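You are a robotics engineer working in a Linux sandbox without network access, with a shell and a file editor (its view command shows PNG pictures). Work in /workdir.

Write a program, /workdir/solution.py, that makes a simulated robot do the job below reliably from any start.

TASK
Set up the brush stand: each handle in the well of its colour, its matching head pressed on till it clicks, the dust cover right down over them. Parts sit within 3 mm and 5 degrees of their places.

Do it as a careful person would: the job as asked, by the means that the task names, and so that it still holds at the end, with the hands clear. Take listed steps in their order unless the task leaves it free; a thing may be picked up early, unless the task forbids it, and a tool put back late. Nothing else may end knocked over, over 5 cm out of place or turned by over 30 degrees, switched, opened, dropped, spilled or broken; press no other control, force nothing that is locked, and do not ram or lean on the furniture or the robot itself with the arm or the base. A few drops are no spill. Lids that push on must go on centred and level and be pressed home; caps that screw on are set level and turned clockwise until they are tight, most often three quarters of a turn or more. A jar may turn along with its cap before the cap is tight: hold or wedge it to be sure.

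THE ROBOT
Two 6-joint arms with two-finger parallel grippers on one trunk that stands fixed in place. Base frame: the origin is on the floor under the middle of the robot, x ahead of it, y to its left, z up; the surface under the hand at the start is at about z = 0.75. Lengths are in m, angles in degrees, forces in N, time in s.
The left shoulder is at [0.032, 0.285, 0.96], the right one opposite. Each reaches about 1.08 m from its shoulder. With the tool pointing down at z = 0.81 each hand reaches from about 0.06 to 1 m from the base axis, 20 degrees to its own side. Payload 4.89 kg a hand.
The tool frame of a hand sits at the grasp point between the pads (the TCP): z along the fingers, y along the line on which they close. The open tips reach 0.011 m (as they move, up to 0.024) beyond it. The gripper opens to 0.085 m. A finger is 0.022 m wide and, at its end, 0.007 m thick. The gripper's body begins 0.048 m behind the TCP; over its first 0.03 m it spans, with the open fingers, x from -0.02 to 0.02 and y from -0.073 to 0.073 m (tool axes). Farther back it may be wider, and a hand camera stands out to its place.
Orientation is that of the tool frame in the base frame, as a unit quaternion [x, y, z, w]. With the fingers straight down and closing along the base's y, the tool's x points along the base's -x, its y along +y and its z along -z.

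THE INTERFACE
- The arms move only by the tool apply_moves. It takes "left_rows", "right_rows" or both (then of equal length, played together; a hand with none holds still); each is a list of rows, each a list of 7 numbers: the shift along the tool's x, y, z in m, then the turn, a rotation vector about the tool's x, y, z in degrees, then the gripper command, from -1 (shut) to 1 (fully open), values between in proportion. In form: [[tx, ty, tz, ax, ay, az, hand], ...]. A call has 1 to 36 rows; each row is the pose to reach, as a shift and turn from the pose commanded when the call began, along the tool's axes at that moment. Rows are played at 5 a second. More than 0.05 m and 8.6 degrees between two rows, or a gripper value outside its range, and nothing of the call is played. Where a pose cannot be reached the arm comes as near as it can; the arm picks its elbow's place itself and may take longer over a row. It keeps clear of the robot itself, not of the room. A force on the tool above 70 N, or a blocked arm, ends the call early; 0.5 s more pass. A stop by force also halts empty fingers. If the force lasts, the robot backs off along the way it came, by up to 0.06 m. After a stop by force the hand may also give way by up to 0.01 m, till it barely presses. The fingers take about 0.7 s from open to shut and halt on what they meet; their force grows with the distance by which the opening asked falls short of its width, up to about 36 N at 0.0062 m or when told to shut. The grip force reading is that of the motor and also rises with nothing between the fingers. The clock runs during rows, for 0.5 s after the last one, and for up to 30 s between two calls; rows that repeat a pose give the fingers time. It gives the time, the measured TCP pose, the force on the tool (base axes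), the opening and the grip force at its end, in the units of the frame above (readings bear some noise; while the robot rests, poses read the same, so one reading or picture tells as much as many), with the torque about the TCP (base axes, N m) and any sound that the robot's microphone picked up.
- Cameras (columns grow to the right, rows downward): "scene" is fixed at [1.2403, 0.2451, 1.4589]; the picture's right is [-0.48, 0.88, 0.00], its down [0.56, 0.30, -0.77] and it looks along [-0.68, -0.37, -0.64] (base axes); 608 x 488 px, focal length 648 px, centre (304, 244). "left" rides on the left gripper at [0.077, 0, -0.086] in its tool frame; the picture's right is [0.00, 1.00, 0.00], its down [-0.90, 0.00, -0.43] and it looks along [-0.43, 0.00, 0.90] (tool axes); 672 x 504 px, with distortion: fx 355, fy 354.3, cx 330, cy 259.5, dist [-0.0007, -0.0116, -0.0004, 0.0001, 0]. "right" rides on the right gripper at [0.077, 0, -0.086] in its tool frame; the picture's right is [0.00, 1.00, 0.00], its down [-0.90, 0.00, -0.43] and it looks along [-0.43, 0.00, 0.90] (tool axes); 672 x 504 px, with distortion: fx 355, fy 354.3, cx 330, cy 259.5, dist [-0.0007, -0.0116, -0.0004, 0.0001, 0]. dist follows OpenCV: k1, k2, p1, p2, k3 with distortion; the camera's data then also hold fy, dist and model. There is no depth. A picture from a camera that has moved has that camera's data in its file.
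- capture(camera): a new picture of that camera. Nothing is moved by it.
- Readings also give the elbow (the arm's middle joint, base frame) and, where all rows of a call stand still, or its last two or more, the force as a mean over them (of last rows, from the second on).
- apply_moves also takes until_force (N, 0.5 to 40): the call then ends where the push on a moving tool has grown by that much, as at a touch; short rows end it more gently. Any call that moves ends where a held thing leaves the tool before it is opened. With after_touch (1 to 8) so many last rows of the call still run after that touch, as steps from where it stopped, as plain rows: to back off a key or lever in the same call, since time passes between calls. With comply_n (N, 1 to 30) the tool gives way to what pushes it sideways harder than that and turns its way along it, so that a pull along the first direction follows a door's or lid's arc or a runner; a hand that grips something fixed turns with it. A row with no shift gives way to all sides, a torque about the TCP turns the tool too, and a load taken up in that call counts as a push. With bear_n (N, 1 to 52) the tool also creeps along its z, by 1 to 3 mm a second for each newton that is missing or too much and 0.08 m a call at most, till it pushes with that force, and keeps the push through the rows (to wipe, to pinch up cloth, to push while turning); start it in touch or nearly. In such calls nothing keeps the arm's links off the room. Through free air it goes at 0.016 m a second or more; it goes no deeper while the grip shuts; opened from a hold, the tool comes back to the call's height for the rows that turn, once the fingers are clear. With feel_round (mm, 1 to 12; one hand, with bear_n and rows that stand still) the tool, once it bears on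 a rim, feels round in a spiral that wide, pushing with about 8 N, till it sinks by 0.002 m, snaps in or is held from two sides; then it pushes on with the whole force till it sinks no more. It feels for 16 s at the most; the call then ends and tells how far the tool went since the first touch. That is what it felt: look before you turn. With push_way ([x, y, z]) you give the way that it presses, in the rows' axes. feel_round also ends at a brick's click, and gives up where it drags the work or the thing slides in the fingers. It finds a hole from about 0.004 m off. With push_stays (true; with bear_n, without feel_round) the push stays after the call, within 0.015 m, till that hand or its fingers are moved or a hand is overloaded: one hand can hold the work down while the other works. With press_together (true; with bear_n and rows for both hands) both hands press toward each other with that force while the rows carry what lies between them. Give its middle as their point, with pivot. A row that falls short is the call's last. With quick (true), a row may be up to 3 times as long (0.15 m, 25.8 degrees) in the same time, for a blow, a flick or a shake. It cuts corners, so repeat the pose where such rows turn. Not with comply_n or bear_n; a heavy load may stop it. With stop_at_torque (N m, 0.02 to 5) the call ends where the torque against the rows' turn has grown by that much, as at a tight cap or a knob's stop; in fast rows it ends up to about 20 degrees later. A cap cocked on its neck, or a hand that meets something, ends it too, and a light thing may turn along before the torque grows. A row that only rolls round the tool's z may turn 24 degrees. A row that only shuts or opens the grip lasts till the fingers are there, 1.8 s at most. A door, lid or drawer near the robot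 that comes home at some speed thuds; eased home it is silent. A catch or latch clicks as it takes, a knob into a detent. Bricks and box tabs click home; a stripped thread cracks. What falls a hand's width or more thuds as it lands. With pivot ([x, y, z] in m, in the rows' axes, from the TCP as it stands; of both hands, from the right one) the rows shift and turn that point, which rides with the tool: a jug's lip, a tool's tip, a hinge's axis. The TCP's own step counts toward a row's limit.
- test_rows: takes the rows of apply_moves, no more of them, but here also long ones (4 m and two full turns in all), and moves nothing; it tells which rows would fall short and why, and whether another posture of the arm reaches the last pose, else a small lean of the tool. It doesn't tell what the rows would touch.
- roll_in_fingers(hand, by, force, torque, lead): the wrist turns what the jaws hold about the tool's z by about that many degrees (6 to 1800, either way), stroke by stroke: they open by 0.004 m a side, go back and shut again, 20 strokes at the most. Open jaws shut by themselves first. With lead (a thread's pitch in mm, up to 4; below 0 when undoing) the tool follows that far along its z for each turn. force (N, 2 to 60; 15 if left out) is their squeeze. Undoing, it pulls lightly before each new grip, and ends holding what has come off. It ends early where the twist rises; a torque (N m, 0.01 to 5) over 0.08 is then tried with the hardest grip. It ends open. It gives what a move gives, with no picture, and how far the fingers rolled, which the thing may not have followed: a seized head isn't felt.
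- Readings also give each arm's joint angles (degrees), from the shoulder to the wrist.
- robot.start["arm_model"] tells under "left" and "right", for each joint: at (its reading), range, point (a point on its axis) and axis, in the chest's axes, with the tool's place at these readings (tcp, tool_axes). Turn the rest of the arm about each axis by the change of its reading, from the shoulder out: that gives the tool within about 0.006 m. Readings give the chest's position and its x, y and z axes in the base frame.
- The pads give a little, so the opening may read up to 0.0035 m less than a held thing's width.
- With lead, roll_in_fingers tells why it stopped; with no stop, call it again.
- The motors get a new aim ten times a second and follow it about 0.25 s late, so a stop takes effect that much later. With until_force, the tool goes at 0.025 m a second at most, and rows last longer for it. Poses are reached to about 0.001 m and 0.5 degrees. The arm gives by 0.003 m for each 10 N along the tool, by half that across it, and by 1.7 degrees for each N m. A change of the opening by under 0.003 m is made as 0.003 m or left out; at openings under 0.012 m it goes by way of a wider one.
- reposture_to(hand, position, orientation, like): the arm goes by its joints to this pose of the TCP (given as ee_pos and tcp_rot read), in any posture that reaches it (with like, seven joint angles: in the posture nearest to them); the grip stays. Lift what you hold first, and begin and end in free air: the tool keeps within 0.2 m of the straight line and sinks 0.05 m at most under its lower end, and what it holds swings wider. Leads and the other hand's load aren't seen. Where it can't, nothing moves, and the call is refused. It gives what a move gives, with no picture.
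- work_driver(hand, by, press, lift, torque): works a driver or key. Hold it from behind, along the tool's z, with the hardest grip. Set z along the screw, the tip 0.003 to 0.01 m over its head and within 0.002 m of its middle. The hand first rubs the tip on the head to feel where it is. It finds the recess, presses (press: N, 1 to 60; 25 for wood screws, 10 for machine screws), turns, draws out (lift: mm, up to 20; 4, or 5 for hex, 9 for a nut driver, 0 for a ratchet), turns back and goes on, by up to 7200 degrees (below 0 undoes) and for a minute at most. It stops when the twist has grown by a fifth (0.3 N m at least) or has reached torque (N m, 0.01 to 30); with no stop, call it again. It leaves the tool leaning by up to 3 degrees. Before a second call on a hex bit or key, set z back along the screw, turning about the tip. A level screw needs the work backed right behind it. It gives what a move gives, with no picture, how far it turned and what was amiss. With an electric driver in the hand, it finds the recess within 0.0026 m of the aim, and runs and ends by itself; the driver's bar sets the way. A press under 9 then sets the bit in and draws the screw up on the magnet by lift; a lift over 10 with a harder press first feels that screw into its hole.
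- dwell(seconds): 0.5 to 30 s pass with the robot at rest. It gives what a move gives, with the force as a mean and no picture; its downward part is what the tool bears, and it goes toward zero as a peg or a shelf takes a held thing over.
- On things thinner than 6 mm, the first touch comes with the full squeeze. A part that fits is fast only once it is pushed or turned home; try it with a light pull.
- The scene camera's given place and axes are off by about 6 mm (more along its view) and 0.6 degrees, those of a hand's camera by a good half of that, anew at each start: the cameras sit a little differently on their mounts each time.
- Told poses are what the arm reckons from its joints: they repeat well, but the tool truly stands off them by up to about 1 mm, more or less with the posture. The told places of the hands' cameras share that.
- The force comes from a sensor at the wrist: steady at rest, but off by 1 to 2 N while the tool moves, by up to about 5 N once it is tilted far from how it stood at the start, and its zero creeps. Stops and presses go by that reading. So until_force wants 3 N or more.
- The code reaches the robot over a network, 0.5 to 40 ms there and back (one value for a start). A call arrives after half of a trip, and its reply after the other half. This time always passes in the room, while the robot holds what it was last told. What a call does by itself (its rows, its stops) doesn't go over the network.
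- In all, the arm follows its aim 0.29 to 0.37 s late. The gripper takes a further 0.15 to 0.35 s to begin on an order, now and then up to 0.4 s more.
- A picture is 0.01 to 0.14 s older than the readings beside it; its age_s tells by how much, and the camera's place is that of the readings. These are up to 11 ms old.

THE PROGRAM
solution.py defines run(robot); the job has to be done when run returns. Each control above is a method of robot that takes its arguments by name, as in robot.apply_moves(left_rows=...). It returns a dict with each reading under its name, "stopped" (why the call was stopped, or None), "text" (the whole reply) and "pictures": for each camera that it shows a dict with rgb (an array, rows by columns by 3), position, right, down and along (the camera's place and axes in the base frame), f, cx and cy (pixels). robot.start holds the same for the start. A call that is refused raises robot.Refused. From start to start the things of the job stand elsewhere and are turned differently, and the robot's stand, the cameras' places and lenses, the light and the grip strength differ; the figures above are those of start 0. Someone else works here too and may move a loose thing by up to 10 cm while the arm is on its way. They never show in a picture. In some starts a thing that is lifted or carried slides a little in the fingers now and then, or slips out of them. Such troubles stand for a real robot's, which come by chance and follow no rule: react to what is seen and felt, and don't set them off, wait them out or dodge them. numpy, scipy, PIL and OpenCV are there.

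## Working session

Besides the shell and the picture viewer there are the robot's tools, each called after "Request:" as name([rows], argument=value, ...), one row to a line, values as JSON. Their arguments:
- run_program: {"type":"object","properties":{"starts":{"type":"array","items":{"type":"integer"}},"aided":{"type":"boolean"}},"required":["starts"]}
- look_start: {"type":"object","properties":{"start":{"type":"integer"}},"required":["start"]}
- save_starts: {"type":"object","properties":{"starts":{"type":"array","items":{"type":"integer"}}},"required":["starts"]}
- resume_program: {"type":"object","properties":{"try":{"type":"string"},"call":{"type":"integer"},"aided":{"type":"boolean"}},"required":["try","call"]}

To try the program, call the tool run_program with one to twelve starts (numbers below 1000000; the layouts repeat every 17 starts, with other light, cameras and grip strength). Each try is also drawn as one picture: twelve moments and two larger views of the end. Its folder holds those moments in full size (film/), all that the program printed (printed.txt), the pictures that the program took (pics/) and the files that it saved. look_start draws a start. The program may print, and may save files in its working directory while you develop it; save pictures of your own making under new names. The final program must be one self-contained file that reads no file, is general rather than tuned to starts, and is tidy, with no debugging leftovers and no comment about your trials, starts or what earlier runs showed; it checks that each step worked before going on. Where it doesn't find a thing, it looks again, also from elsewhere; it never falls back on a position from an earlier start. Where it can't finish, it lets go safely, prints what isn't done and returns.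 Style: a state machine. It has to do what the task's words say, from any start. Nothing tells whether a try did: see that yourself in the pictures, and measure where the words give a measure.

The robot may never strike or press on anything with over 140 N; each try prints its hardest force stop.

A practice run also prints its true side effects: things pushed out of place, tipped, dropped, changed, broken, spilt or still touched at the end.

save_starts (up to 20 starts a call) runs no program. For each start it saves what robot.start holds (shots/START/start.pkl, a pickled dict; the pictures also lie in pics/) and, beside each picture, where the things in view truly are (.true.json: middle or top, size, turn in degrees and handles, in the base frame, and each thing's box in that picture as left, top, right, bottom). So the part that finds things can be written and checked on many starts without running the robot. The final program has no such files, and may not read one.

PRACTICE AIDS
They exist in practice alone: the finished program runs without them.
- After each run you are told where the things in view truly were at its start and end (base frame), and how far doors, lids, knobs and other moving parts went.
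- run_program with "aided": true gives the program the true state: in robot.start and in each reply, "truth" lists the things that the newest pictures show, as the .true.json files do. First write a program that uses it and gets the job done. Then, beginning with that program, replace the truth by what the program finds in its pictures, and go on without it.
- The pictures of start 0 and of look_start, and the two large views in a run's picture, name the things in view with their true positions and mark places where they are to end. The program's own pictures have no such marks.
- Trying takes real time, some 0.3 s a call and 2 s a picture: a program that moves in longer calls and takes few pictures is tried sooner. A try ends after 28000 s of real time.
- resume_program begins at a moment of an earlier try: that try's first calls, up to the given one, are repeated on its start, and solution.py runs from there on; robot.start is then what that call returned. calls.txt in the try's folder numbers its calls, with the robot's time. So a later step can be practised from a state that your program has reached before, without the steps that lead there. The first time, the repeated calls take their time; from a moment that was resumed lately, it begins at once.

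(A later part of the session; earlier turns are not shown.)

```bash
cd /workdir/dev && cat p60_arm.py p70_plan.py
```

```text
# ---------------------------------------------------------------- moving an arm

class Trouble(Exception):
    """A step did not go as it should."""


@dataclass
class Load:
    """What a hand holds, in its tool frame. The side is the cover's long way."""
    rod: Rod
    side: np.ndarray
    width: float

    def foot(self):
        """The middle of the end that goes first into the seat."""
        return self.rod.at(-COVER_HEIGHT * (self.rod.shape == KNOB))

    def cover(self, position, rotation):
        """The held cover in the base frame."""
        return Slab(position + rotation @ self.rod.at(KNOB_HEIGHT), azimuth(rotation @ self.side))

    def slide_down(self, distance):
        self.rod.base = self.rod.at(-distance)

    def balls(self):
        shape = self.rod.shape
        if shape == KNOB:
            half = np.array([*COVER_SIZE, 0.0]) / 2
            axes = np.stack([self.side, np.cross(self.rod.axis, self.side), self.rod.axis])
            points = self.rod.base + box_points(np.array([-half - COVER_HEIGHT * UP, half]), 0.02) @ axes
            return np.column_stack([points, np.zeros(len(points))])
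        s = np.linspace(shape.radius, shape.length - max(shape.radius, shape.tuft_radius), 9)
        return np.column_stack([self.rod.at(s), np.linspace(shape.radius, max(shape.radius, shape.tuft_radius), 9)])


class Arm:
    """One arm with its hand camera. The aim is the pose last commanded, from which rows are counted."""

    def __init__(self, robot, hand, room):
        self.robot, self.hand, self.room = robot, hand, room
        self.snaps = 0
        self.take_readings(robot.start)
        self.aim, self.aim_rotation = self.position, self.rotation
        self.opening = FULL_OPENING
        self.camera = Camera(robot.start["pictures"][hand], self.position, self.rotation)
        self.calibrated = False
        self.load = None

    def take_readings(self, reply):
        self.position = np.array(reply[f"{self.hand}_ee_pos"], float)
        self.rotation = Rot.from_quat(reply[f"{self.hand}_tcp_rot"]).as_matrix()
        self.width = reply[f"{self.hand}_gripper_width"]
        self.snaps += "heard: snap" in reply["text"]

    def natural_yaw(self, point):
        return azimuth(point - ARM_BASE * MIRROR[self.hand])

    def holds(self):
        """Whether the fingers still stand apart on something."""
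        return self.opening == 0 and self.width > 0.005

    def view(self):
        picture = self.robot.capture(camera=self.hand)["pictures"][self.hand]
        return View(picture, self.camera, self.position, self.rotation, self.width)

    def play(self, positions, rotations, **options):
        """Send poses as the rows of one call; gives the reason why it was stopped, if it was."""
        shifts = (positions - self.aim) @ self.aim_rotation
        turns = Rot.from_matrix(self.aim_rotation.T @ rotations).as_rotvec(degrees=True)
        rows = np.column_stack([shifts, turns, np.full(len(shifts), 2 * self.opening / FULL_OPENING - 1)])
        reply = self.robot.apply_moves(**{f"{self.hand}_rows": rows.tolist()}, **options)
        self.take_readings(reply)
        self.aim, self.aim_rotation = positions[-1], rotations[-1]
        return reply["stopped"]

    def follow_readings(self):
        """Take the aim to be the measured pose or, if only a joint's friction parts them, to be nearer to it."""
        shift, swing = self.position - self.aim, Rot.from_matrix(self.rotation @ self.aim_rotation.T).as_rotvec()
        share = 0.4 if np.linalg.norm(shift) < 0.0015 and np.linalg.norm(swing) < 0.011 else 1.0
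        self.aim = self.aim + share * shift
        self.aim_rotation = Rot.from_rotvec(share * swing).as_matrix() @ self.aim_rotation

    def check_load(self):
        if self.load and not self.holds():
            raise Trouble(f"the {self.load.rod.shape} slipped out of the fingers")

    def follow(self, positions, rotations):
        """Go through poses in free air and come to rest at the last."""
        while len(positions):
            turned = Rot.from_matrix(self.aim_rotation.T @ rotations[:34]).magnitude()
            count = int(np.argmax(np.append(turned, np.pi) > 2.5))
            rows = [*range(count)] + [count - 1] * 2 * (count == len(positions))
            allowed = 0.006 + 0.03 * np.linalg.norm(positions[count - 1] - self.aim)
            stopped = self.play(positions[rows], rotations[rows])
            astray = np.linalg.norm(self.position - self.aim) > allowed
            self.follow_readings()
            self.check_load()
            if stopped or astray:
                raise Trouble(f"the {self.hand} arm did not get through: {stopped or 'it fell short'}")
            positions, rotations = positions[count:], rotations[count:]

    def line(self, position, rotation, step):
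        rotation = self.aim_rotation if rotation is None else rotation
        swing = Rot.from_matrix(rotation @ self.aim_rotation.T).as_rotvec()
        count = int(np.ceil(max(np.linalg.norm(position - self.aim) / step, np.linalg.norm(swing) / 0.1, 1)))
        parts = np.arange(1, count + 1)[:, None] / count
        return self.aim + parts * (position - self.aim), Rot.from_rotvec(parts * swing).as_matrix() @ self.aim_rotation

    def move(self, position, rotation=None, step=0.02):
        self.follow(*self.line(position, rotation, step))

    def touch(self, position, force, step=0.003):
        """Go straight toward a position until the push has grown by the force; tells whether it met something."""
        start, way = self.aim, unit(position - self.aim)
        positions, rotations = self.line(position, None, step)
        for rows in np.array_split(np.arange(len(positions)), -(-len(positions) // 36)):
            stopped = self.play(positions[rows], rotations[rows], until_force=force)
            touched = bool(stopped) and "was asked" in stopped
            if touched:
                self.aim = start + way * ((self.position - start) @ way)
            elif stopped:
                self.follow_readings()
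            self.check_load()
            if touched:
                return True
            if stopped:
                raise Trouble(f"the {self.hand} arm did not get through: {stopped}")
        held_back = (position - self.position) @ way > 0.0025
        if held_back:
            self.move(self.position)
        return held_back

    def set_opening(self, opening):
        self.opening = float(np.clip(opening, 0, FULL_OPENING))
        self.play(np.tile(self.aim, (5, 1)), np.tile(self.aim_rotation, (5, 1, 1)))

    def balls(self, positions, rotations, opening=None):
        opening = (self.load.width if self.load else self.opening) if opening is None else opening
        return body_balls(self.hand, opening, positions, rotations, self.load)

    def path(self, corners, rotation):
        """Poses along straight legs; on the second one the wrist's joints turn evenly to the new rotation."""
        step, degrees = (0.022, 5.5) if self.load else (0.04, 7.5)
        ends = posture(self.hand, np.array(corners[1:3]), np.array([self.aim_rotation, rotation])).wrist_angles
        fine = rotations_from(self.hand, np.linspace(*ends, 41))
        swept = 40 * np.degrees(Rot.from_matrix(np.swapaxes(fine[:-1], 1, 2) @ fine[1:]).magnitude().max())
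        positions, angles = [], []
        for leg, (start, end) in enumerate(zip(corners, corners[1:])):
            count = int(np.ceil(max(np.linalg.norm(end - start) / step, (leg == 1) * max(swept / degrees, 1))))
            positions.append(np.linspace(start, end, count + 1)[1:])
            angles.append(np.linspace(ends[int(leg > 1)], ends[int(leg > 0)], count + 1)[1:])
        return np.concatenate(positions), rotations_from(self.hand, np.concatenate(angles))

    def ways(self, start, end):
        """Corners of ways between two points, the better ones first. A load is kept low, in case it drops."""
        low, high = sorted([start[2], end[2]])
        levels = high + np.array([0.0, 0.015, 0.03, 0.06, 0.1, 0.15, 0.2])
        if self.load:
            levels = np.append(np.arange(low, high - 0.015, 0.02), levels)
        else:
            yield [start, start, end, end]
        detours = itertools.product(levels, (0.0, 0.05, 0.12), (0.0, 0.045, 0.08, 0.15))
        for level, *backs in sorted(detours, key=lambda way: way[0] * (3 if self.load else 1) + 3 * way[1] + way[2]):
            first, last = (np.array([*point[:2], level]) - back * heading(self.natural_yaw(point) / 2)
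                           for point, back in zip((start, end), backs))
            yield [start, first, last, np.array([*last[:2], max(level, end[2])]), end]

    def travel(self, position, rotation, opening=None):
        """Go to a pose by a way that keeps clear of everything known, setting the opening as it goes.

        What is nearer than the margin at either end may be that near there, but less and less so on the way."""
        def gaps(positions, rotations):
            balls = self.balls(positions, rotations, None if opening is None else max(opening, self.opening))
            return np.array([clearance([solid], *balls) for solid in solids])

        solids, margin = self.room.solids() + self.room.bounds(), 0.015 if self.load else 0.02
        ends = np.array([self.aim, position])
        at_ends = gaps(ends, np.array([self.aim_rotation, rotation]))[:, None]
        best = (-0.55, None)
        for corners in self.ways(*ends):
            positions, rotations = self.path(corners, rotation)
            if np.all(np.isfinite(posture(self.hand, positions, rotations).strain)):
                gone = np.linalg.norm(positions[:, None] - ends, axis=2)
                wanted = np.minimum((at_ends - 0.001 + 0.1 * gone).min(axis=2), margin)
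                spare = np.min((gaps(positions, rotations) - wanted) / np.maximum(np.abs(wanted), 0.002))
                best = max(best, (spare, (positions, rotations)), key=lambda item: item[0])
                if spare >= 0:
                    break
        if best[1] is None:
            raise Trouble(f"the {self.hand} arm has no free way")
        self.opening = self.opening if opening is None else opening
        self.follow(*best[1])

    def viewpoints(self, target, wishes, part=None, opening=0.03):
        """For each wish (yaw, pitch, distance) the nearest free pose from which the camera sees the target."""
        grid = np.array(list(itertools.product(self.natural_yaw(target) + np.arange(-90, 91, 15),
                                               (-15, 0, 15, 28, 40, 50), (0.16, 0.19, 0.23, 0.28, 0.35, 0.44))))
        rotations = np.array([tool_rotation(yaw, pitch) for yaw, pitch, _ in grid])
        lean = np.radians(CAMERA_LEAN - 7)
        sights = rotations @ np.array([-np.sin(lean), 0.0, np.cos(lean)])
        positions = target - grid[:, 2:] * sights - rotations @ CAMERA_PLACE
        costs = posture(self.hand, positions, rotations).strain
        near = np.flatnonzero(np.isfinite(costs))
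        rays = target - sights[near, None] * np.arange(0.012, 0.15, 0.006)[:, None]
        costs[near] += 4 * (1 - ramp(distances(self.room.solids(part), rays).min(axis=1), -0.004, 0.006))
        poses, solids = [], self.room.solids() + self.room.bounds()
        for wish in wishes:
            total = costs + np.linalg.norm((grid - wish) / [25, 18, 0.07], axis=1)
            order = np.argsort(total)[:min(len(near), 120)]
            for batch in np.array_split(order, 10):
                free = batch[clearance(solids, *self.balls(positions[batch], rotations[batch], opening)) > 0.022]
                if len(free):
                    poses.append((positions[free[0]], rotations[free[0]]))
                    costs = costs + 4 * (1 - ramp(np.linalg.norm(sights - sights[free[0]], axis=1), 0.15, 0.55))
                    break
        return poses

    def look(self, target, wishes, part=None):
        """Pictures of a target from near the wished viewpoints."""
        opening = None if self.load else 0.03
        views = []
        for position, rotation in self.viewpoints(target, wishes, part, opening):
            self.travel(position, rotation, opening)
            views.append(self.view())
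        return views

    def park(self):
        position, rotation = np.array([0.5, -0.46, 1.08]) * MIRROR[self.hand], tool_rotation(0.0, 5.0)
        if np.linalg.norm(position - self.aim) > 0.01:
            self.travel(position, rotation)


# ---------------------------------------------------------------- choosing how to hold a part

APPROACH, FINGER_GAP, ROLL, RELAYING_COST = 0.045, 0.004, 0.012, 3.5
LIFT = {"handle": 0.04, "head": 0.025, "cover": 0.025}
HOVER = {"handle": 0.05, "head": 0.035, "cover": 0.158}


@dataclass
class Grasp:
    """A tool pose from which to close on a rod. One that is not final only serves to lay the rod down anew."""
    position: np.ndarray
    rotation: np.ndarray
    width: float
    cost: float
    gap: float = FINGER_GAP
    final: bool = True

    @property
    def opening(self):
        return self.width + 2 * self.gap

    def likeness(self, other):
        apart = np.linalg.norm(self.position - other.position) / 0.006
        return np.exp(-apart ** 2 - (np.linalg.norm(self.rotation - other.rotation) / 0.3) ** 2)


def side_grasp(rod, out, lean, bite, s, cost, gap=FINGER_GAP):
    """Fingers that come from the side out, lean degrees off the rod, and end at s, bite beyond its axis."""
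    cos, sin, width = np.cos(np.radians(lean)), np.sin(np.radians(lean)), 2 * rod.shape.radius
    x, z = cos * out - sin * rod.axis, -cos * rod.axis - sin * out
    position = rod.at(s) - (bite - PAD_WIDTH / 2 * abs(cos)) * out - tip_depth(width) * z
    return Grasp(position, np.column_stack([x, np.cross(z, x), z]), width, cost, gap)


def upright_grasps(rod):
    """Heads are held by the sleeve, under their bristles; handles above the depth of the well."""
    lowest, deepest, leans = {"handle": (0.044, 0.016, {35: 0.0, 45: 0.1, 55: 0.3}),
                              "head": (0.002, 0.008, {55: 0.0, 62: 0.2, 47: 0.3}),
                              "cover": (0.003, 0.015, {25: 0.0, 35: 0.1, 45: 0.3, 55: 0.6})}[rod.shape.kind]
    for (lean, cost), yaw in itertools.product(leans.items(), range(-80, 81, 10)):
        out = unit(np.cross(rod.axis, heading(yaw + 90)))
        bite = min(PAD_WIDTH * np.cos(np.radians(lean)) - 0.001, deepest)
        s = lowest + PAD_WIDTH / 2 * np.sin(np.radians(lean))
        yield side_grasp(rod, out, lean, bite, s, cost + abs(yaw) / 300, FINGER_GAP + 0.003 * (rod.shape == KNOB))


def lying_grasps(rod, leans, shifting=False):
    """From above, with the fingertips as near to what the rod lies on as they can go."""
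    out = -frame_along(rod.axis)[:, 0]
    if rod.shape.kind == "head":
        places = {0.006: 0.0, 0.003: 0.2, 0.009: 0.2, 0.0: 0.6, **dict.fromkeys((-0.005, 0.014, 0.02) * shifting, 0.7)}
    else:
        places = {0.045: 0.0, 0.054: 0.4, 0.063: 0.8, **dict.fromkeys((0.005, 0.02, 0.035, 0.075) * shifting, 0.5)}
    for (lean, lean_cost), (s, place_cost), gap in itertools.product(leans.items(), places.items(), (0.004, 0.002)):
        deepest = min(height_over_support(rod, s + 0.009 * np.sign(90 - lean)) - 0.0008, 0.008)
        for bite in (deepest, 0.0035):
            cost = lean_cost + place_cost + 200 * (FINGER_GAP - gap) + 400 * max(0.0055 - bite, 0)
            yield side_grasp(rod, out, lean, bite, s, cost, gap)


def end_grasps(rod):
    """A lying head between its two ends, for where something stands close beside it."""
    down, length = frame_along(rod.axis)[:, 0], rod.shape.length
    depth = min(height_over_support(rod, 0.0) - 0.0015, height_over_support(rod, length) - 0.0015, 0.005)
    asides = (0.0, -0.004, 0.004, -0.007, 0.007, -0.009, 0.009)
    for aside, skew, lean in itertools.product(asides, (0, -7, 7), (0, -20, 20)):
        rotation = turn(down, skew) @ turn(rod.axis, lean) @ np.column_stack([np.cross(rod.axis, down), rod.axis, down])
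        corner = PAD_WIDTH / 2 * abs(rotation[:, 0] @ down) + aside * (rotation[:, 0] @ down)
        bite = (depth - corner) / (rotation[:, 2] @ down)
        if bite > 0.002:
            position = rod.at(length / 2) + rotation @ [aside, 0.0, bite - tip_depth(length)]
            yield Grasp(position, rotation, length, 1.0 + 80 * abs(aside) + abs(skew) / 25 + abs(lean) / 50)


def shifting_grasps(rod):
    """Holds that serve only to lay a rod down elsewhere."""
    grasps = list(lying_grasps(rod, {90: 0.0, 75: 0.1, 105: 0.1, 60: 0.3, 120: 0.3}, shifting=True))
    if rod.shape.kind == "head":
        grasps += end_grasps(rod)
    return grasps + [replace(grasp, rotation=grasp.rotation * [-1, -1, 1]) for grasp in grasps]


def load_of(rod, room, position, rotation, width):
    """The rod as it lies in fingers that have closed on it at this pose and drawn it to their middle."""
    held = rod.relative(position, rotation)
    if abs(held.axis[1]) > 0.7:
        held.base = held.base - held.at(rod.shape.length / 2) * [0, 1, 0]
        side = rotation.T @ np.cross(UP, rod.axis)
    else:
        held = Rod(rod.shape, held.base * [1, 0, 1], unit(held.axis * [1, 0, 1]))
        side = rotation.T @ heading(room.cover.yaw) if rod.shape == KNOB else np.array([0.0, 1.0, 0.0])
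        side = side if rod.upright else side * np.sign(rotation[:, 1] @ np.cross(UP, rod.axis))
    return Load(held, unit(side - held.axis * (side @ held.axis)), width)


def carrying_poses(load, bases, axes, sides):
    """The tool poses at which the load has these bases, axes and sides."""
    axes, sides = np.broadcast_arrays(axes, sides)
    rotations = (np.stack([sides, np.cross(axes, sides), axes], axis=-1)
                 @ np.stack([load.side, np.cross(load.rod.axis, load.side), load.rod.axis]))
    return bases - rotations @ load.rod.base, rotations


def visit_costs(hand, solids, width, gap, positions, rotations, rise):
    """What it costs to be at poses, to leave them backward with open fingers and straight up with closed ones."""
    backward = positions[:, None] - rotations[:, None, :, 2] * np.array([0.0, 0.005, 0.02, APPROACH])[:, None]
    upward = positions[:, None] + UP * np.array([0.004, 0.35 * rise, 0.7 * rise, rise])[:, None]
    turns = np.repeat(rotations[:, None], 4, axis=1)
    costs = 2 * np.maximum(posture(hand, backward, turns).strain, posture(hand, upward, turns).strain).max(axis=1)
    for opening, places, first in [(width + 2 * gap, backward, 1), (width + 0.001, upward, 0)]:
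        near = np.isfinite(costs)
        if near.any():
            free = clearance(solids, *body_balls(hand, opening, places[near], turns[near]))
            costs[near] += np.where(free.min(axis=1) > 0.0002, 1 - ramp(free[:, first:].min(axis=1), 0, 0.005), np.inf)
    return costs


def plan_standing(hand, room, load, place, yaw):
    """The best way to stand the load in a place that is turned by yaw: its cost, the place and the load's side."""
    shape = load.rod.shape
    yaws = yaw + np.array([0.0, 180.0]) if shape == KNOB else np.arange(10.0, 171.0, 8.0)
    positions, rotations = carrying_poses(load, place.base, UP, heading(yaws))
    solids = room.solids(shape) if shape.kind != "head" else room.solids(shape, HANDLES[shape.colour])
    costs = visit_costs(hand, solids + room.bounds(), load.width, FINGER_GAP, positions, rotations,
                        HOVER[shape.kind]) + np.abs(wrap(yaws - yaw, 180)) / 150
    return costs.min(), place, heading(yaws[np.argmin(costs)])


def plan_placing(hand, room, load):
    return plan_standing(hand, room, load, room.seat(load.rod.shape), room.stand.yaw)


def free_spots(room, shape):
    """The roomiest spots of the table before the stand, some way apart from one another."""
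    landmarks = room.landmarks()
    low, high = landmarks.min(axis=0), landmarks.max(axis=0)
    spots = np.array(list(itertools.product(np.arange(low[0] + 0.02, max(room.stand.centre[0], low[0] + 0.05), 0.02),
                                            np.arange(low[1], high[1], 0.02), [room.table_z + shape.radius])))
    space = np.minimum(distances(room.things(shape), spots), 0.03 + shape.length / 2)
    merit, chosen = space - 0.03 * np.linalg.norm(spots - room.stand.centre, axis=1), []
    for _ in range(6):
        chosen.append(spots[np.argmax(merit)])
        merit = merit - 0.01 * (np.linalg.norm(spots - chosen[-1], axis=1) < 0.05)
        merit[np.all(spots == chosen[-1], axis=1)] = -np.inf
    return np.array(chosen)


def plan_laying(hand, room, load):
    """Where to put the load down so that it is easy to take again: cost, place and side."""
    shape = load.rod.shape
    if shape == KNOB:
        return plan_standing(hand, room, load, knob_of(room.cover_home), room.cover_home.yaw)
    spots, solids = free_spots(room, shape), room.solids(shape) + room.bounds()
    rise = np.arcsin((shape.tuft_radius - shape.radius) / (shape.length - shape.tuft_radius)) if shape.tuft_radius else 0
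    yaws = np.tile(np.arange(0.0, 360.0, 30.0), len(spots))
    axes, sides = heading(yaws) * np.cos(rise) + UP * np.sin(rise), heading(yaws + 90)
    bases = np.repeat(spots, 12, axis=0) - axes * shape.length / 2
    bases[:, 2] = room.table_z + shape.radius
    positions, rotations = carrying_poses(load, bases + 0.012 * UP, axes, sides)
    costs = visit_costs(hand, solids, load.width, FINGER_GAP, positions, rotations, 0.03)
    space = distances(room.things(shape), bases[:, None] + axes[:, None] * np.linspace(0, shape.length, 5)[:, None])
    costs += 3 * (1 - ramp(space.min(axis=1) - shape.radius, 0.0, 0.02))
    retakes = [next(lying_grasps(Rod(shape, base, axis), {60: 0.0})) for base, axis in zip(bases, axes)]
    positions, rotations = (np.array([getattr(grasp, name) for grasp in retakes]) for name in ("position", "rotation"))
    costs += np.min([visit_costs(other, solids, 0.014, FINGER_GAP, positions + 0.002 * UP, rotations, 0.03)
                     + (other != hand) for other in MIRROR], axis=0) + np.abs(np.abs(wrap(yaws)) - 100) / 200
    best = int(np.argmin(costs))
    return costs[best], Rod(shape, bases[best], axes[best]), sides[best]


def best_grasp(hand, room, rod, grasps, plan_release, failed):
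    """The cheapest of the grasps, counting what follows them and their likeness to failed ones, or None."""
    solids = room.solids(rod.shape) + room.bounds()
    for width, gap in {(grasp.width, grasp.gap) for grasp in grasps}:
        alike = [grasp for grasp in grasps if (grasp.width, grasp.gap) == (width, gap)]
        costs = visit_costs(hand, solids, width, gap, np.array([grasp.position for grasp in alike]),
                            np.array([grasp.rotation for grasp in alike]), LIFT[rod.shape.kind])
        for grasp, cost in zip(alike, costs):
            grasp.cost += cost + 1.5 * sum(grasp.likeness(other) for other in failed)
    best, placing = None, {}
    for grasp in sorted(grasps, key=lambda grasp: grasp.cost):
        if grasp.cost >= (best.cost if best else np.inf):
            break
        load = load_of(rod, room, grasp.position, grasp.rotation, grasp.width)
        key = tuple(np.round([*load.rod.axis, *load.side], 1))
        if key not in placing:
            placing[key] = plan_release(hand, room, load)[0]
        grasp.cost += placing[key]
        if grasp.cost < (best.cost if best else np.inf):
            best = grasp
    return best


def plan_grasp(hand, room, rod, failed):
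    """The best grasp, or None."""
    def direct():
        return list(upright_grasps(rod) if rod.upright else lying_grasps(rod, {58: 0.0, 52: 0.2, 65: 0.1, 72: 0.4}))

    best = best_grasp(hand, room, rod, direct(), plan_placing, failed)
    if rod.shape == KNOB or (best and best.cost < RELAYING_COST):
        return best
    shifting = [replace(grasp, cost=grasp.cost + RELAYING_COST, final=False)
                for grasp in (direct() if rod.upright else shifting_grasps(rod))]
    options = [best, best_grasp(hand, room, rod, shifting, plan_laying, failed)]
    return min(filter(None, options), key=lambda grasp: grasp.cost, default=None)


def plan_rolling(hand, room, rod):
    """How to roll a lying rod into the open under the shut fingertips: cost, tool pose and stroke."""
    side, down = frame_along(rod.axis)[:, 1], -UP
    line, solids = rod.at(np.linspace(0, rod.shape.length, 5)), room.solids(rod.shape) + room.bounds()
    best = (np.inf, None, None, None)
    for way, part, facing_way in itertools.product((side, -side), (0.5, 0.25, 0.75), (side, -side)):
        space = distances(room.things(rod.shape), line + ROLL * way).min() - rod.shape.radius
        rotation = np.column_stack([facing_way, np.cross(down, facing_way), down])
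        position = rod.at(part * rod.shape.body_end) - ROLL / 2 * way + (rod.shape.radius + tip_depth(0)) * UP
        ends = position + np.outer([0, 2 * ROLL], way)
        cost = visit_costs(hand, solids, 0.0, 0.0, ends, np.array([rotation, rotation]), 0.03).sum() - 300 * space
        if space > 0.003 and cost < best[0]:
            best = (cost, position, rotation, 2 * ROLL * way)
    return best
```

```bash
cd /workdir/dev && cat p30_vision.py p35_stand.py
```

```text
# ---------------------------------------------------------------- pictures

class Camera:
    """A hand camera: its mount in the tool frame and its white balance."""

    def __init__(self, picture, position, rotation):
        axes = np.stack([picture["right"], picture["down"], picture["along"]], axis=1)
        self.told_place = rotation.T @ (picture["position"] - position)
        self.told_axes = rotation.T @ axes
        self.correction = np.zeros(6)
        self.gain = np.ones(3, np.float32)

    def mount(self):
        tilt = Rot.from_rotvec(self.correction[3:]).as_matrix()
        return self.told_place + self.correction[:3], tilt @ self.told_axes


class View:
    """A picture together with the tool pose that it was taken from."""

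    def __init__(self, picture, camera, position, rotation, opening):
        self.camera, self.position, self.rotation, self.opening = camera, position, rotation, opening
        self.rgb = picture["rgb"]
        self.focal = np.array([picture["f"], picture.get("fy", picture["f"])], float)
        self.centre = np.array([picture["cx"], picture["cy"]], float)
        self.dist = np.array(picture.get("dist", np.zeros(5)), float)
        self.maps = {}
        self.place_camera()

    def place_camera(self):
        place, axes = self.camera.mount()
        self.eye, self.axes = self.position + self.rotation @ place, self.rotation @ axes

    def project(self, points):
        local = (np.asarray(points, float) - self.eye) @ self.axes
        depth = np.maximum(local[..., 2], 1e-3)
        x, y = np.clip(local[..., 0] / depth, -1.5, 1.5), np.clip(local[..., 1] / depth, -1.5, 1.5)
        k1, k2, p1, p2, k3 = self.dist
        r2 = x * x + y * y
        radial = 1 + r2 * (k1 + r2 * (k2 + r2 * k3))
        bent = np.stack([x * radial + 2 * p1 * x * y + p2 * (r2 + 2 * x * x),
                         y * radial + p1 * (r2 + 2 * y * y) + 2 * p2 * x * y], axis=-1)
        return bent * self.focal + self.centre

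    def rays(self, pixels):
        bent = (np.asarray(pixels, float).reshape(-1, 1, 2) - self.centre) / self.focal
        flat = cv2.undistortPoints(bent, np.eye(3), self.dist).reshape(-1, 2)
        return unit(np.column_stack([flat, np.ones(len(flat))]) @ self.axes.T)

    def at_height(self, pixels, z):
        rays = self.rays(pixels)
        return self.eye + rays * ((z - self.eye[2]) / np.minimum(rays[:, 2], -1e-3))[:, None]

    def cached(self, name, make):
        if name not in self.maps:
            self.maps[name] = np.asarray(make(), np.float32)
        return self.maps[name]

    def balanced(self):
        return self.cached("rgb", lambda: cv2.GaussianBlur(self.rgb * self.camera.gain / 255, (0, 0), 0.7))

    def hsv(self):
        return cv2.split(self.cached("hsv", lambda: cv2.cvtColor(self.balanced(), cv2.COLOR_RGB2HSV)))

    def strength(self, colour):
        """Each pixel's chroma in the colour's direction; being linear, it has its edges in their true places."""
        weights = np.cos(np.radians(TINTS[colour].edge_hue - np.array([0, 120, 240], np.float32)))
        return self.cached(("strength", colour), lambda: self.balanced() @ weights)

    def mask(self, colour):
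        """From 0 to 1: whether each pixel is of the colour."""
        def make():
            tint, (hue, sat, val) = TINTS[colour], self.hsv()
            return (np.exp(-(wrap(hue - tint.hue) / tint.width) ** 4)
                    * ramp(sat, tint.saturation, 1.4 * tint.saturation) * ramp(sat * val, 0.035, 0.07))
        return self.cached(("mask", colour), make)

    def free(self):
        """1 where the camera's own fingers do not hide the room."""
        def make():
            free = np.zeros(self.rgb.shape[:2], np.uint8)
            free[4:-4, 4:-4] = 1
            for corners in finger_corners(self.opening):
                outline = cv2.convexHull(self.project(self.position + corners @ self.rotation.T).astype(np.int32))
                cv2.fillConvexPoly(free, outline, 0)
            return free
        return self.cached("free", make)

    def blobs(self, colour, least_area):
        count, _, stats, centres = cv2.connectedComponentsWithStats((self.mask(colour) > 0.5).astype(np.uint8))
        return [(centres[k], stats[k, cv2.CC_STAT_AREA]) for k in range(1, count)
                if stats[k, cv2.CC_STAT_AREA] >= least_area]


def ramp(x, low, high):
    return np.clip((x - low) / (high - low), 0, 1)


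def sample(image, pixels):
    """The image's values at pixels (any shape), 0 outside."""
    flat = np.asarray(pixels, np.float32).reshape(-1, 2)
    padded = np.concatenate([flat, np.zeros((-len(flat) % 512, 2), np.float32)]).reshape(-1, 512, 2)
    values = cv2.remap(image, padded, None, cv2.INTER_LINEAR, borderMode=cv2.BORDER_CONSTANT)
    return values.reshape(-1, *image.shape[2:])[:len(flat)].reshape(np.shape(pixels)[:-1] + image.shape[2:])


def outline_normals(view, points, tangents, outward):
    """Pixels of points on an outline and its normals there, turned to the side of the outward ways."""
    pixels = view.project(points)
    along = view.project(points + 1e-4 * tangents) - pixels
    normals = unit(np.stack([along[:, 1], -along[:, 0]], axis=1))
    return pixels, normals * np.sign(dot(normals, view.project(points + 1e-4 * outward) - pixels))


def find_edges(image, pixels, normals, reach):
    """Along each outward normal: the pixel where the image falls most steeply, and that fall."""
    steps = np.arange(-reach - 1.5, reach + 1.51, 0.5)
    profile = sample(image, pixels[:, None] + normals[:, None] * steps[:, None])
    fall = profile[:, :-4] - profile[:, 4:]
    best = np.argmax(fall[:, 1:-1], axis=1) + 1
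    rows = np.arange(len(best))
    a, b, c = fall[rows, best - 1], fall[rows, best], fall[rows, best + 1]
    shift = np.clip(0.5 * (a - c) / np.minimum(a - 2 * b + c, -1e-6), -0.5, 0.5)
    edges = pixels + normals * (steps[best + 2] + 0.5 * shift)[:, None]
    return edges, np.where((b >= a) & (b >= c), b, 0.0)


class Plan:
    """A level plane around a point as a grid, to search pictures for flat patterns of known size."""
    STEP = 0.002

    def __init__(self, middle, half_width):
        ticks = np.arange(-half_width, half_width, self.STEP)
        x, y = np.meshgrid(ticks, ticks)
        self.points = np.stack([x, y, np.zeros_like(x)], axis=-1) + middle

    def of(self, view, image):
        return sample(image, view.project(self.points))

    def best(self, image, offsets, weights, yaws):
        """Where and how turned the weighted sum of the image at the offsets (along, across) is greatest."""
        pad = int(np.abs(offsets).max() * 1.5 / self.STEP) + 2
        padded, size = np.pad(image, pad), len(image)
        found = (-np.inf, None, None)
        for yaw in yaws:
            shifts = np.round(offsets @ np.stack([heading(yaw), heading(yaw + 90)]) / self.STEP).astype(int) + pad
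            total = sum(w * padded[y:y + size, x:x + size] for (x, y, _), w in zip(shifts, weights))
            row, column = np.unravel_index(np.argmax(total), total.shape)
            if total[row, column] > found[0]:
                found = (float(total[row, column]), self.points[row, column].copy(), float(yaw))
        return found


# ---------------------------------------------------------------- finding the stand

RING = heading(np.arange(0.0, 360.0, 11.25))


def find_stand(view, top_z, least_rings):
    """The row of five coloured rings on a light ground, anywhere in the picture."""
    plan = Plan(view.at_height(view.centre - [0, 50], top_z)[0], 0.36)
    radius = np.hypot(*np.mgrid[-9:10, -9:10]) * Plan.STEP
    band, around = ((radius > low) & (radius < high) for low, high in [(0.008, 0.0125), (0.0155, 0.0185)])
    band, around = (k.astype(np.float32) / k.sum() for k in (band, around))
    _, sat, val = view.hsv()
    ground = cv2.filter2D(plan.of(view, ramp(val, 0.25, 0.4) * (1 - ramp(sat, 0.2, 0.35))), -1, around)
    rings = []
    for colour in COLOURS:
        mask = plan.of(view, view.mask(colour))
        rings.append(np.maximum(cv2.filter2D(mask, -1, band) - cv2.filter2D(mask, -1, around), 0) * ground)
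    offsets = np.column_stack([WELL_PITCH * np.arange(-2, 3), np.zeros(5)])
    _, centre, yaw = plan.best(np.max(rings, axis=0), offsets, np.ones(5), np.arange(0, 180, 1.5))
    cells = (Stand(centre, yaw).wells() - plan.points[0, 0])[:, :2] / Plan.STEP
    table = np.array([sample(ring.astype(np.float32), cells) for ring in rings]).T
    wells, colours = linear_sum_assignment(-table)
    if np.sum(table[wells, colours] > 0.2) < least_rings:
        return None
    if colours[0] > colours[-1]:
        yaw, colours = yaw + 180, colours[::-1]
    return Stand(centre, yaw, tuple(COLOURS[k] for k in colours))


def ring_edges(view, centre, colour, reach):
    """The points of a ring's outer edge that the picture shows clearly: ways out, pixels and normals."""
    pixels, normals = outline_normals(view, centre + RING_RADIUS * RING, np.cross(UP, RING), RING)
    edges, fall = find_edges(view.strength(colour), pixels, normals, reach)
    good = (fall > max(0.5 * np.percentile(fall, 80), 0.02)) & (sample(view.free(), pixels) > 0.99)
    return RING[good], edges[good], normals[good]


def ring_misfit(view, centre, found, radius=RING_RADIUS):
    ways, edges, normals = found
    return dot(view.project(centre + radius * ways) - edges, normals)[:, 0]


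def fit_stand(views, stand, free_height=False):
    """The stand, moved so that its rings lie on those in the pictures; None where they are not there."""
    def posed(x):
        return Stand(np.array([x[0], x[1], x[2] if free_height else stand.centre[2]]), x[3], stand.colours)

    def misfit(x):
        wells = posed(x).wells()
        rings = [ring_misfit(view, wells[k], ring, x[4]) for view, k, ring in found]
        return np.concatenate(rings + [[10 * (x[2] - stand.centre[2])]])

    x = np.array([*stand.centre, stand.yaw, RING_RADIUS])
    for reach in (6, 4, 2):
        found = [(view, k, ring_edges(view, well, stand.colours[k], reach))
                 for view in views for k, well in enumerate(posed(x).wells())]
        if len({k for _, k, ring in found if len(ring[0]) >= 10}) < 2:
            return None
        x = least_squares(misfit, x, loss="cauchy", f_scale=reach / 5, x_scale=[1e-3, 1e-3, 1e-3, 1, 1e-3]).x
    close = np.abs(misfit(x)) < 1.0
    return posed(x) if close.sum() >= 35 and close.mean() > 0.6 and abs(x[4] - RING_RADIUS) < 0.0015 else None


def ring_centres(view, stand):
    """The pixel of the middle of each ring that is seen whole, by the well's number."""
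    centres = {}
    for k, (well, colour) in enumerate(zip(stand.wells(), stand.colours)):
        x = np.array([*well[:2], RING_RADIUS])
        for reach in (4, 2):
            found = ring_edges(view, np.array([*x[:2], well[2]]), colour, reach)
            if len(found[0]) < 27:
                break
            fit = least_squares(lambda x: ring_misfit(view, np.array([*x[:2], well[2]]), found, x[2]), x,
                                loss="soft_l1", f_scale=0.3)
            x = fit.x
        else:
            if np.sqrt(np.mean(fit.fun ** 2)) < 0.5:
                centres[k] = view.project([*x[:2], well[2]])
    return centres


def balance_white(view, stand):
    """Set the camera's gains so that the stand's top is grey."""
    along, across = np.meshgrid(np.linspace(-0.09, 0.09, 40), [-0.021, -0.018, 0.018, 0.021])
    pixels = view.project(stand.at(along.ravel(), across.ravel()))
    white = np.median(sample(view.rgb.astype(np.float32), pixels[sample(view.free(), pixels) > 0.99]), axis=0)
    view.camera.gain = (white.mean() / white).astype(np.float32)
    view.maps.clear()


def spot_stand(view, top_z):
    """The stand in a picture of a camera whose mount and white balance are not yet known, or None."""
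    gain, stand = view.camera.gain, find_stand(view, top_z, 3)
    if stand:
        balance_white(view, stand)
        stand = find_stand(view, top_z, 5)
    stand = stand and fit_stand([view], stand, free_height=True)
    if not stand:
        view.camera.gain = gain
        view.maps.clear()
    return stand


def calibrate(camera, sightings, stand, stand_slack):
    """Find the camera's mount and the stand from ring centres seen from several sides; None if they disagree.

    The table's stated height is trusted as long as the pictures do not clearly speak against it."""
    def misfit(x):
        camera.correction = x[:6]
        wells, errors = Stand(x[6:9], x[9]).wells(), []
        for view, centres in sightings:
            view.place_camera()
            errors += [view.project(wells[k]) - pixel for k, pixel in centres.items()]
        height = 5 * np.tanh((x[8] - TABLE_Z - STAND_HEIGHT) / 0.003)
        return np.concatenate(errors + [x[:3] * 75, x[3:6] * 40, (x[6:8] - stand.centre[:2]) / stand_slack, [height]])

    start = np.concatenate([camera.correction, stand.centre, [stand.yaw]])
    fit = least_squares(misfit, start, x_scale=[1e-3] * 9 + [1])
    if np.sqrt(np.mean(misfit(fit.x)[:-9] ** 2)) > 0.9:
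        misfit(start)
        return None
    return Stand(fit.x[6:9], fit.x[9], stand.colours)
```

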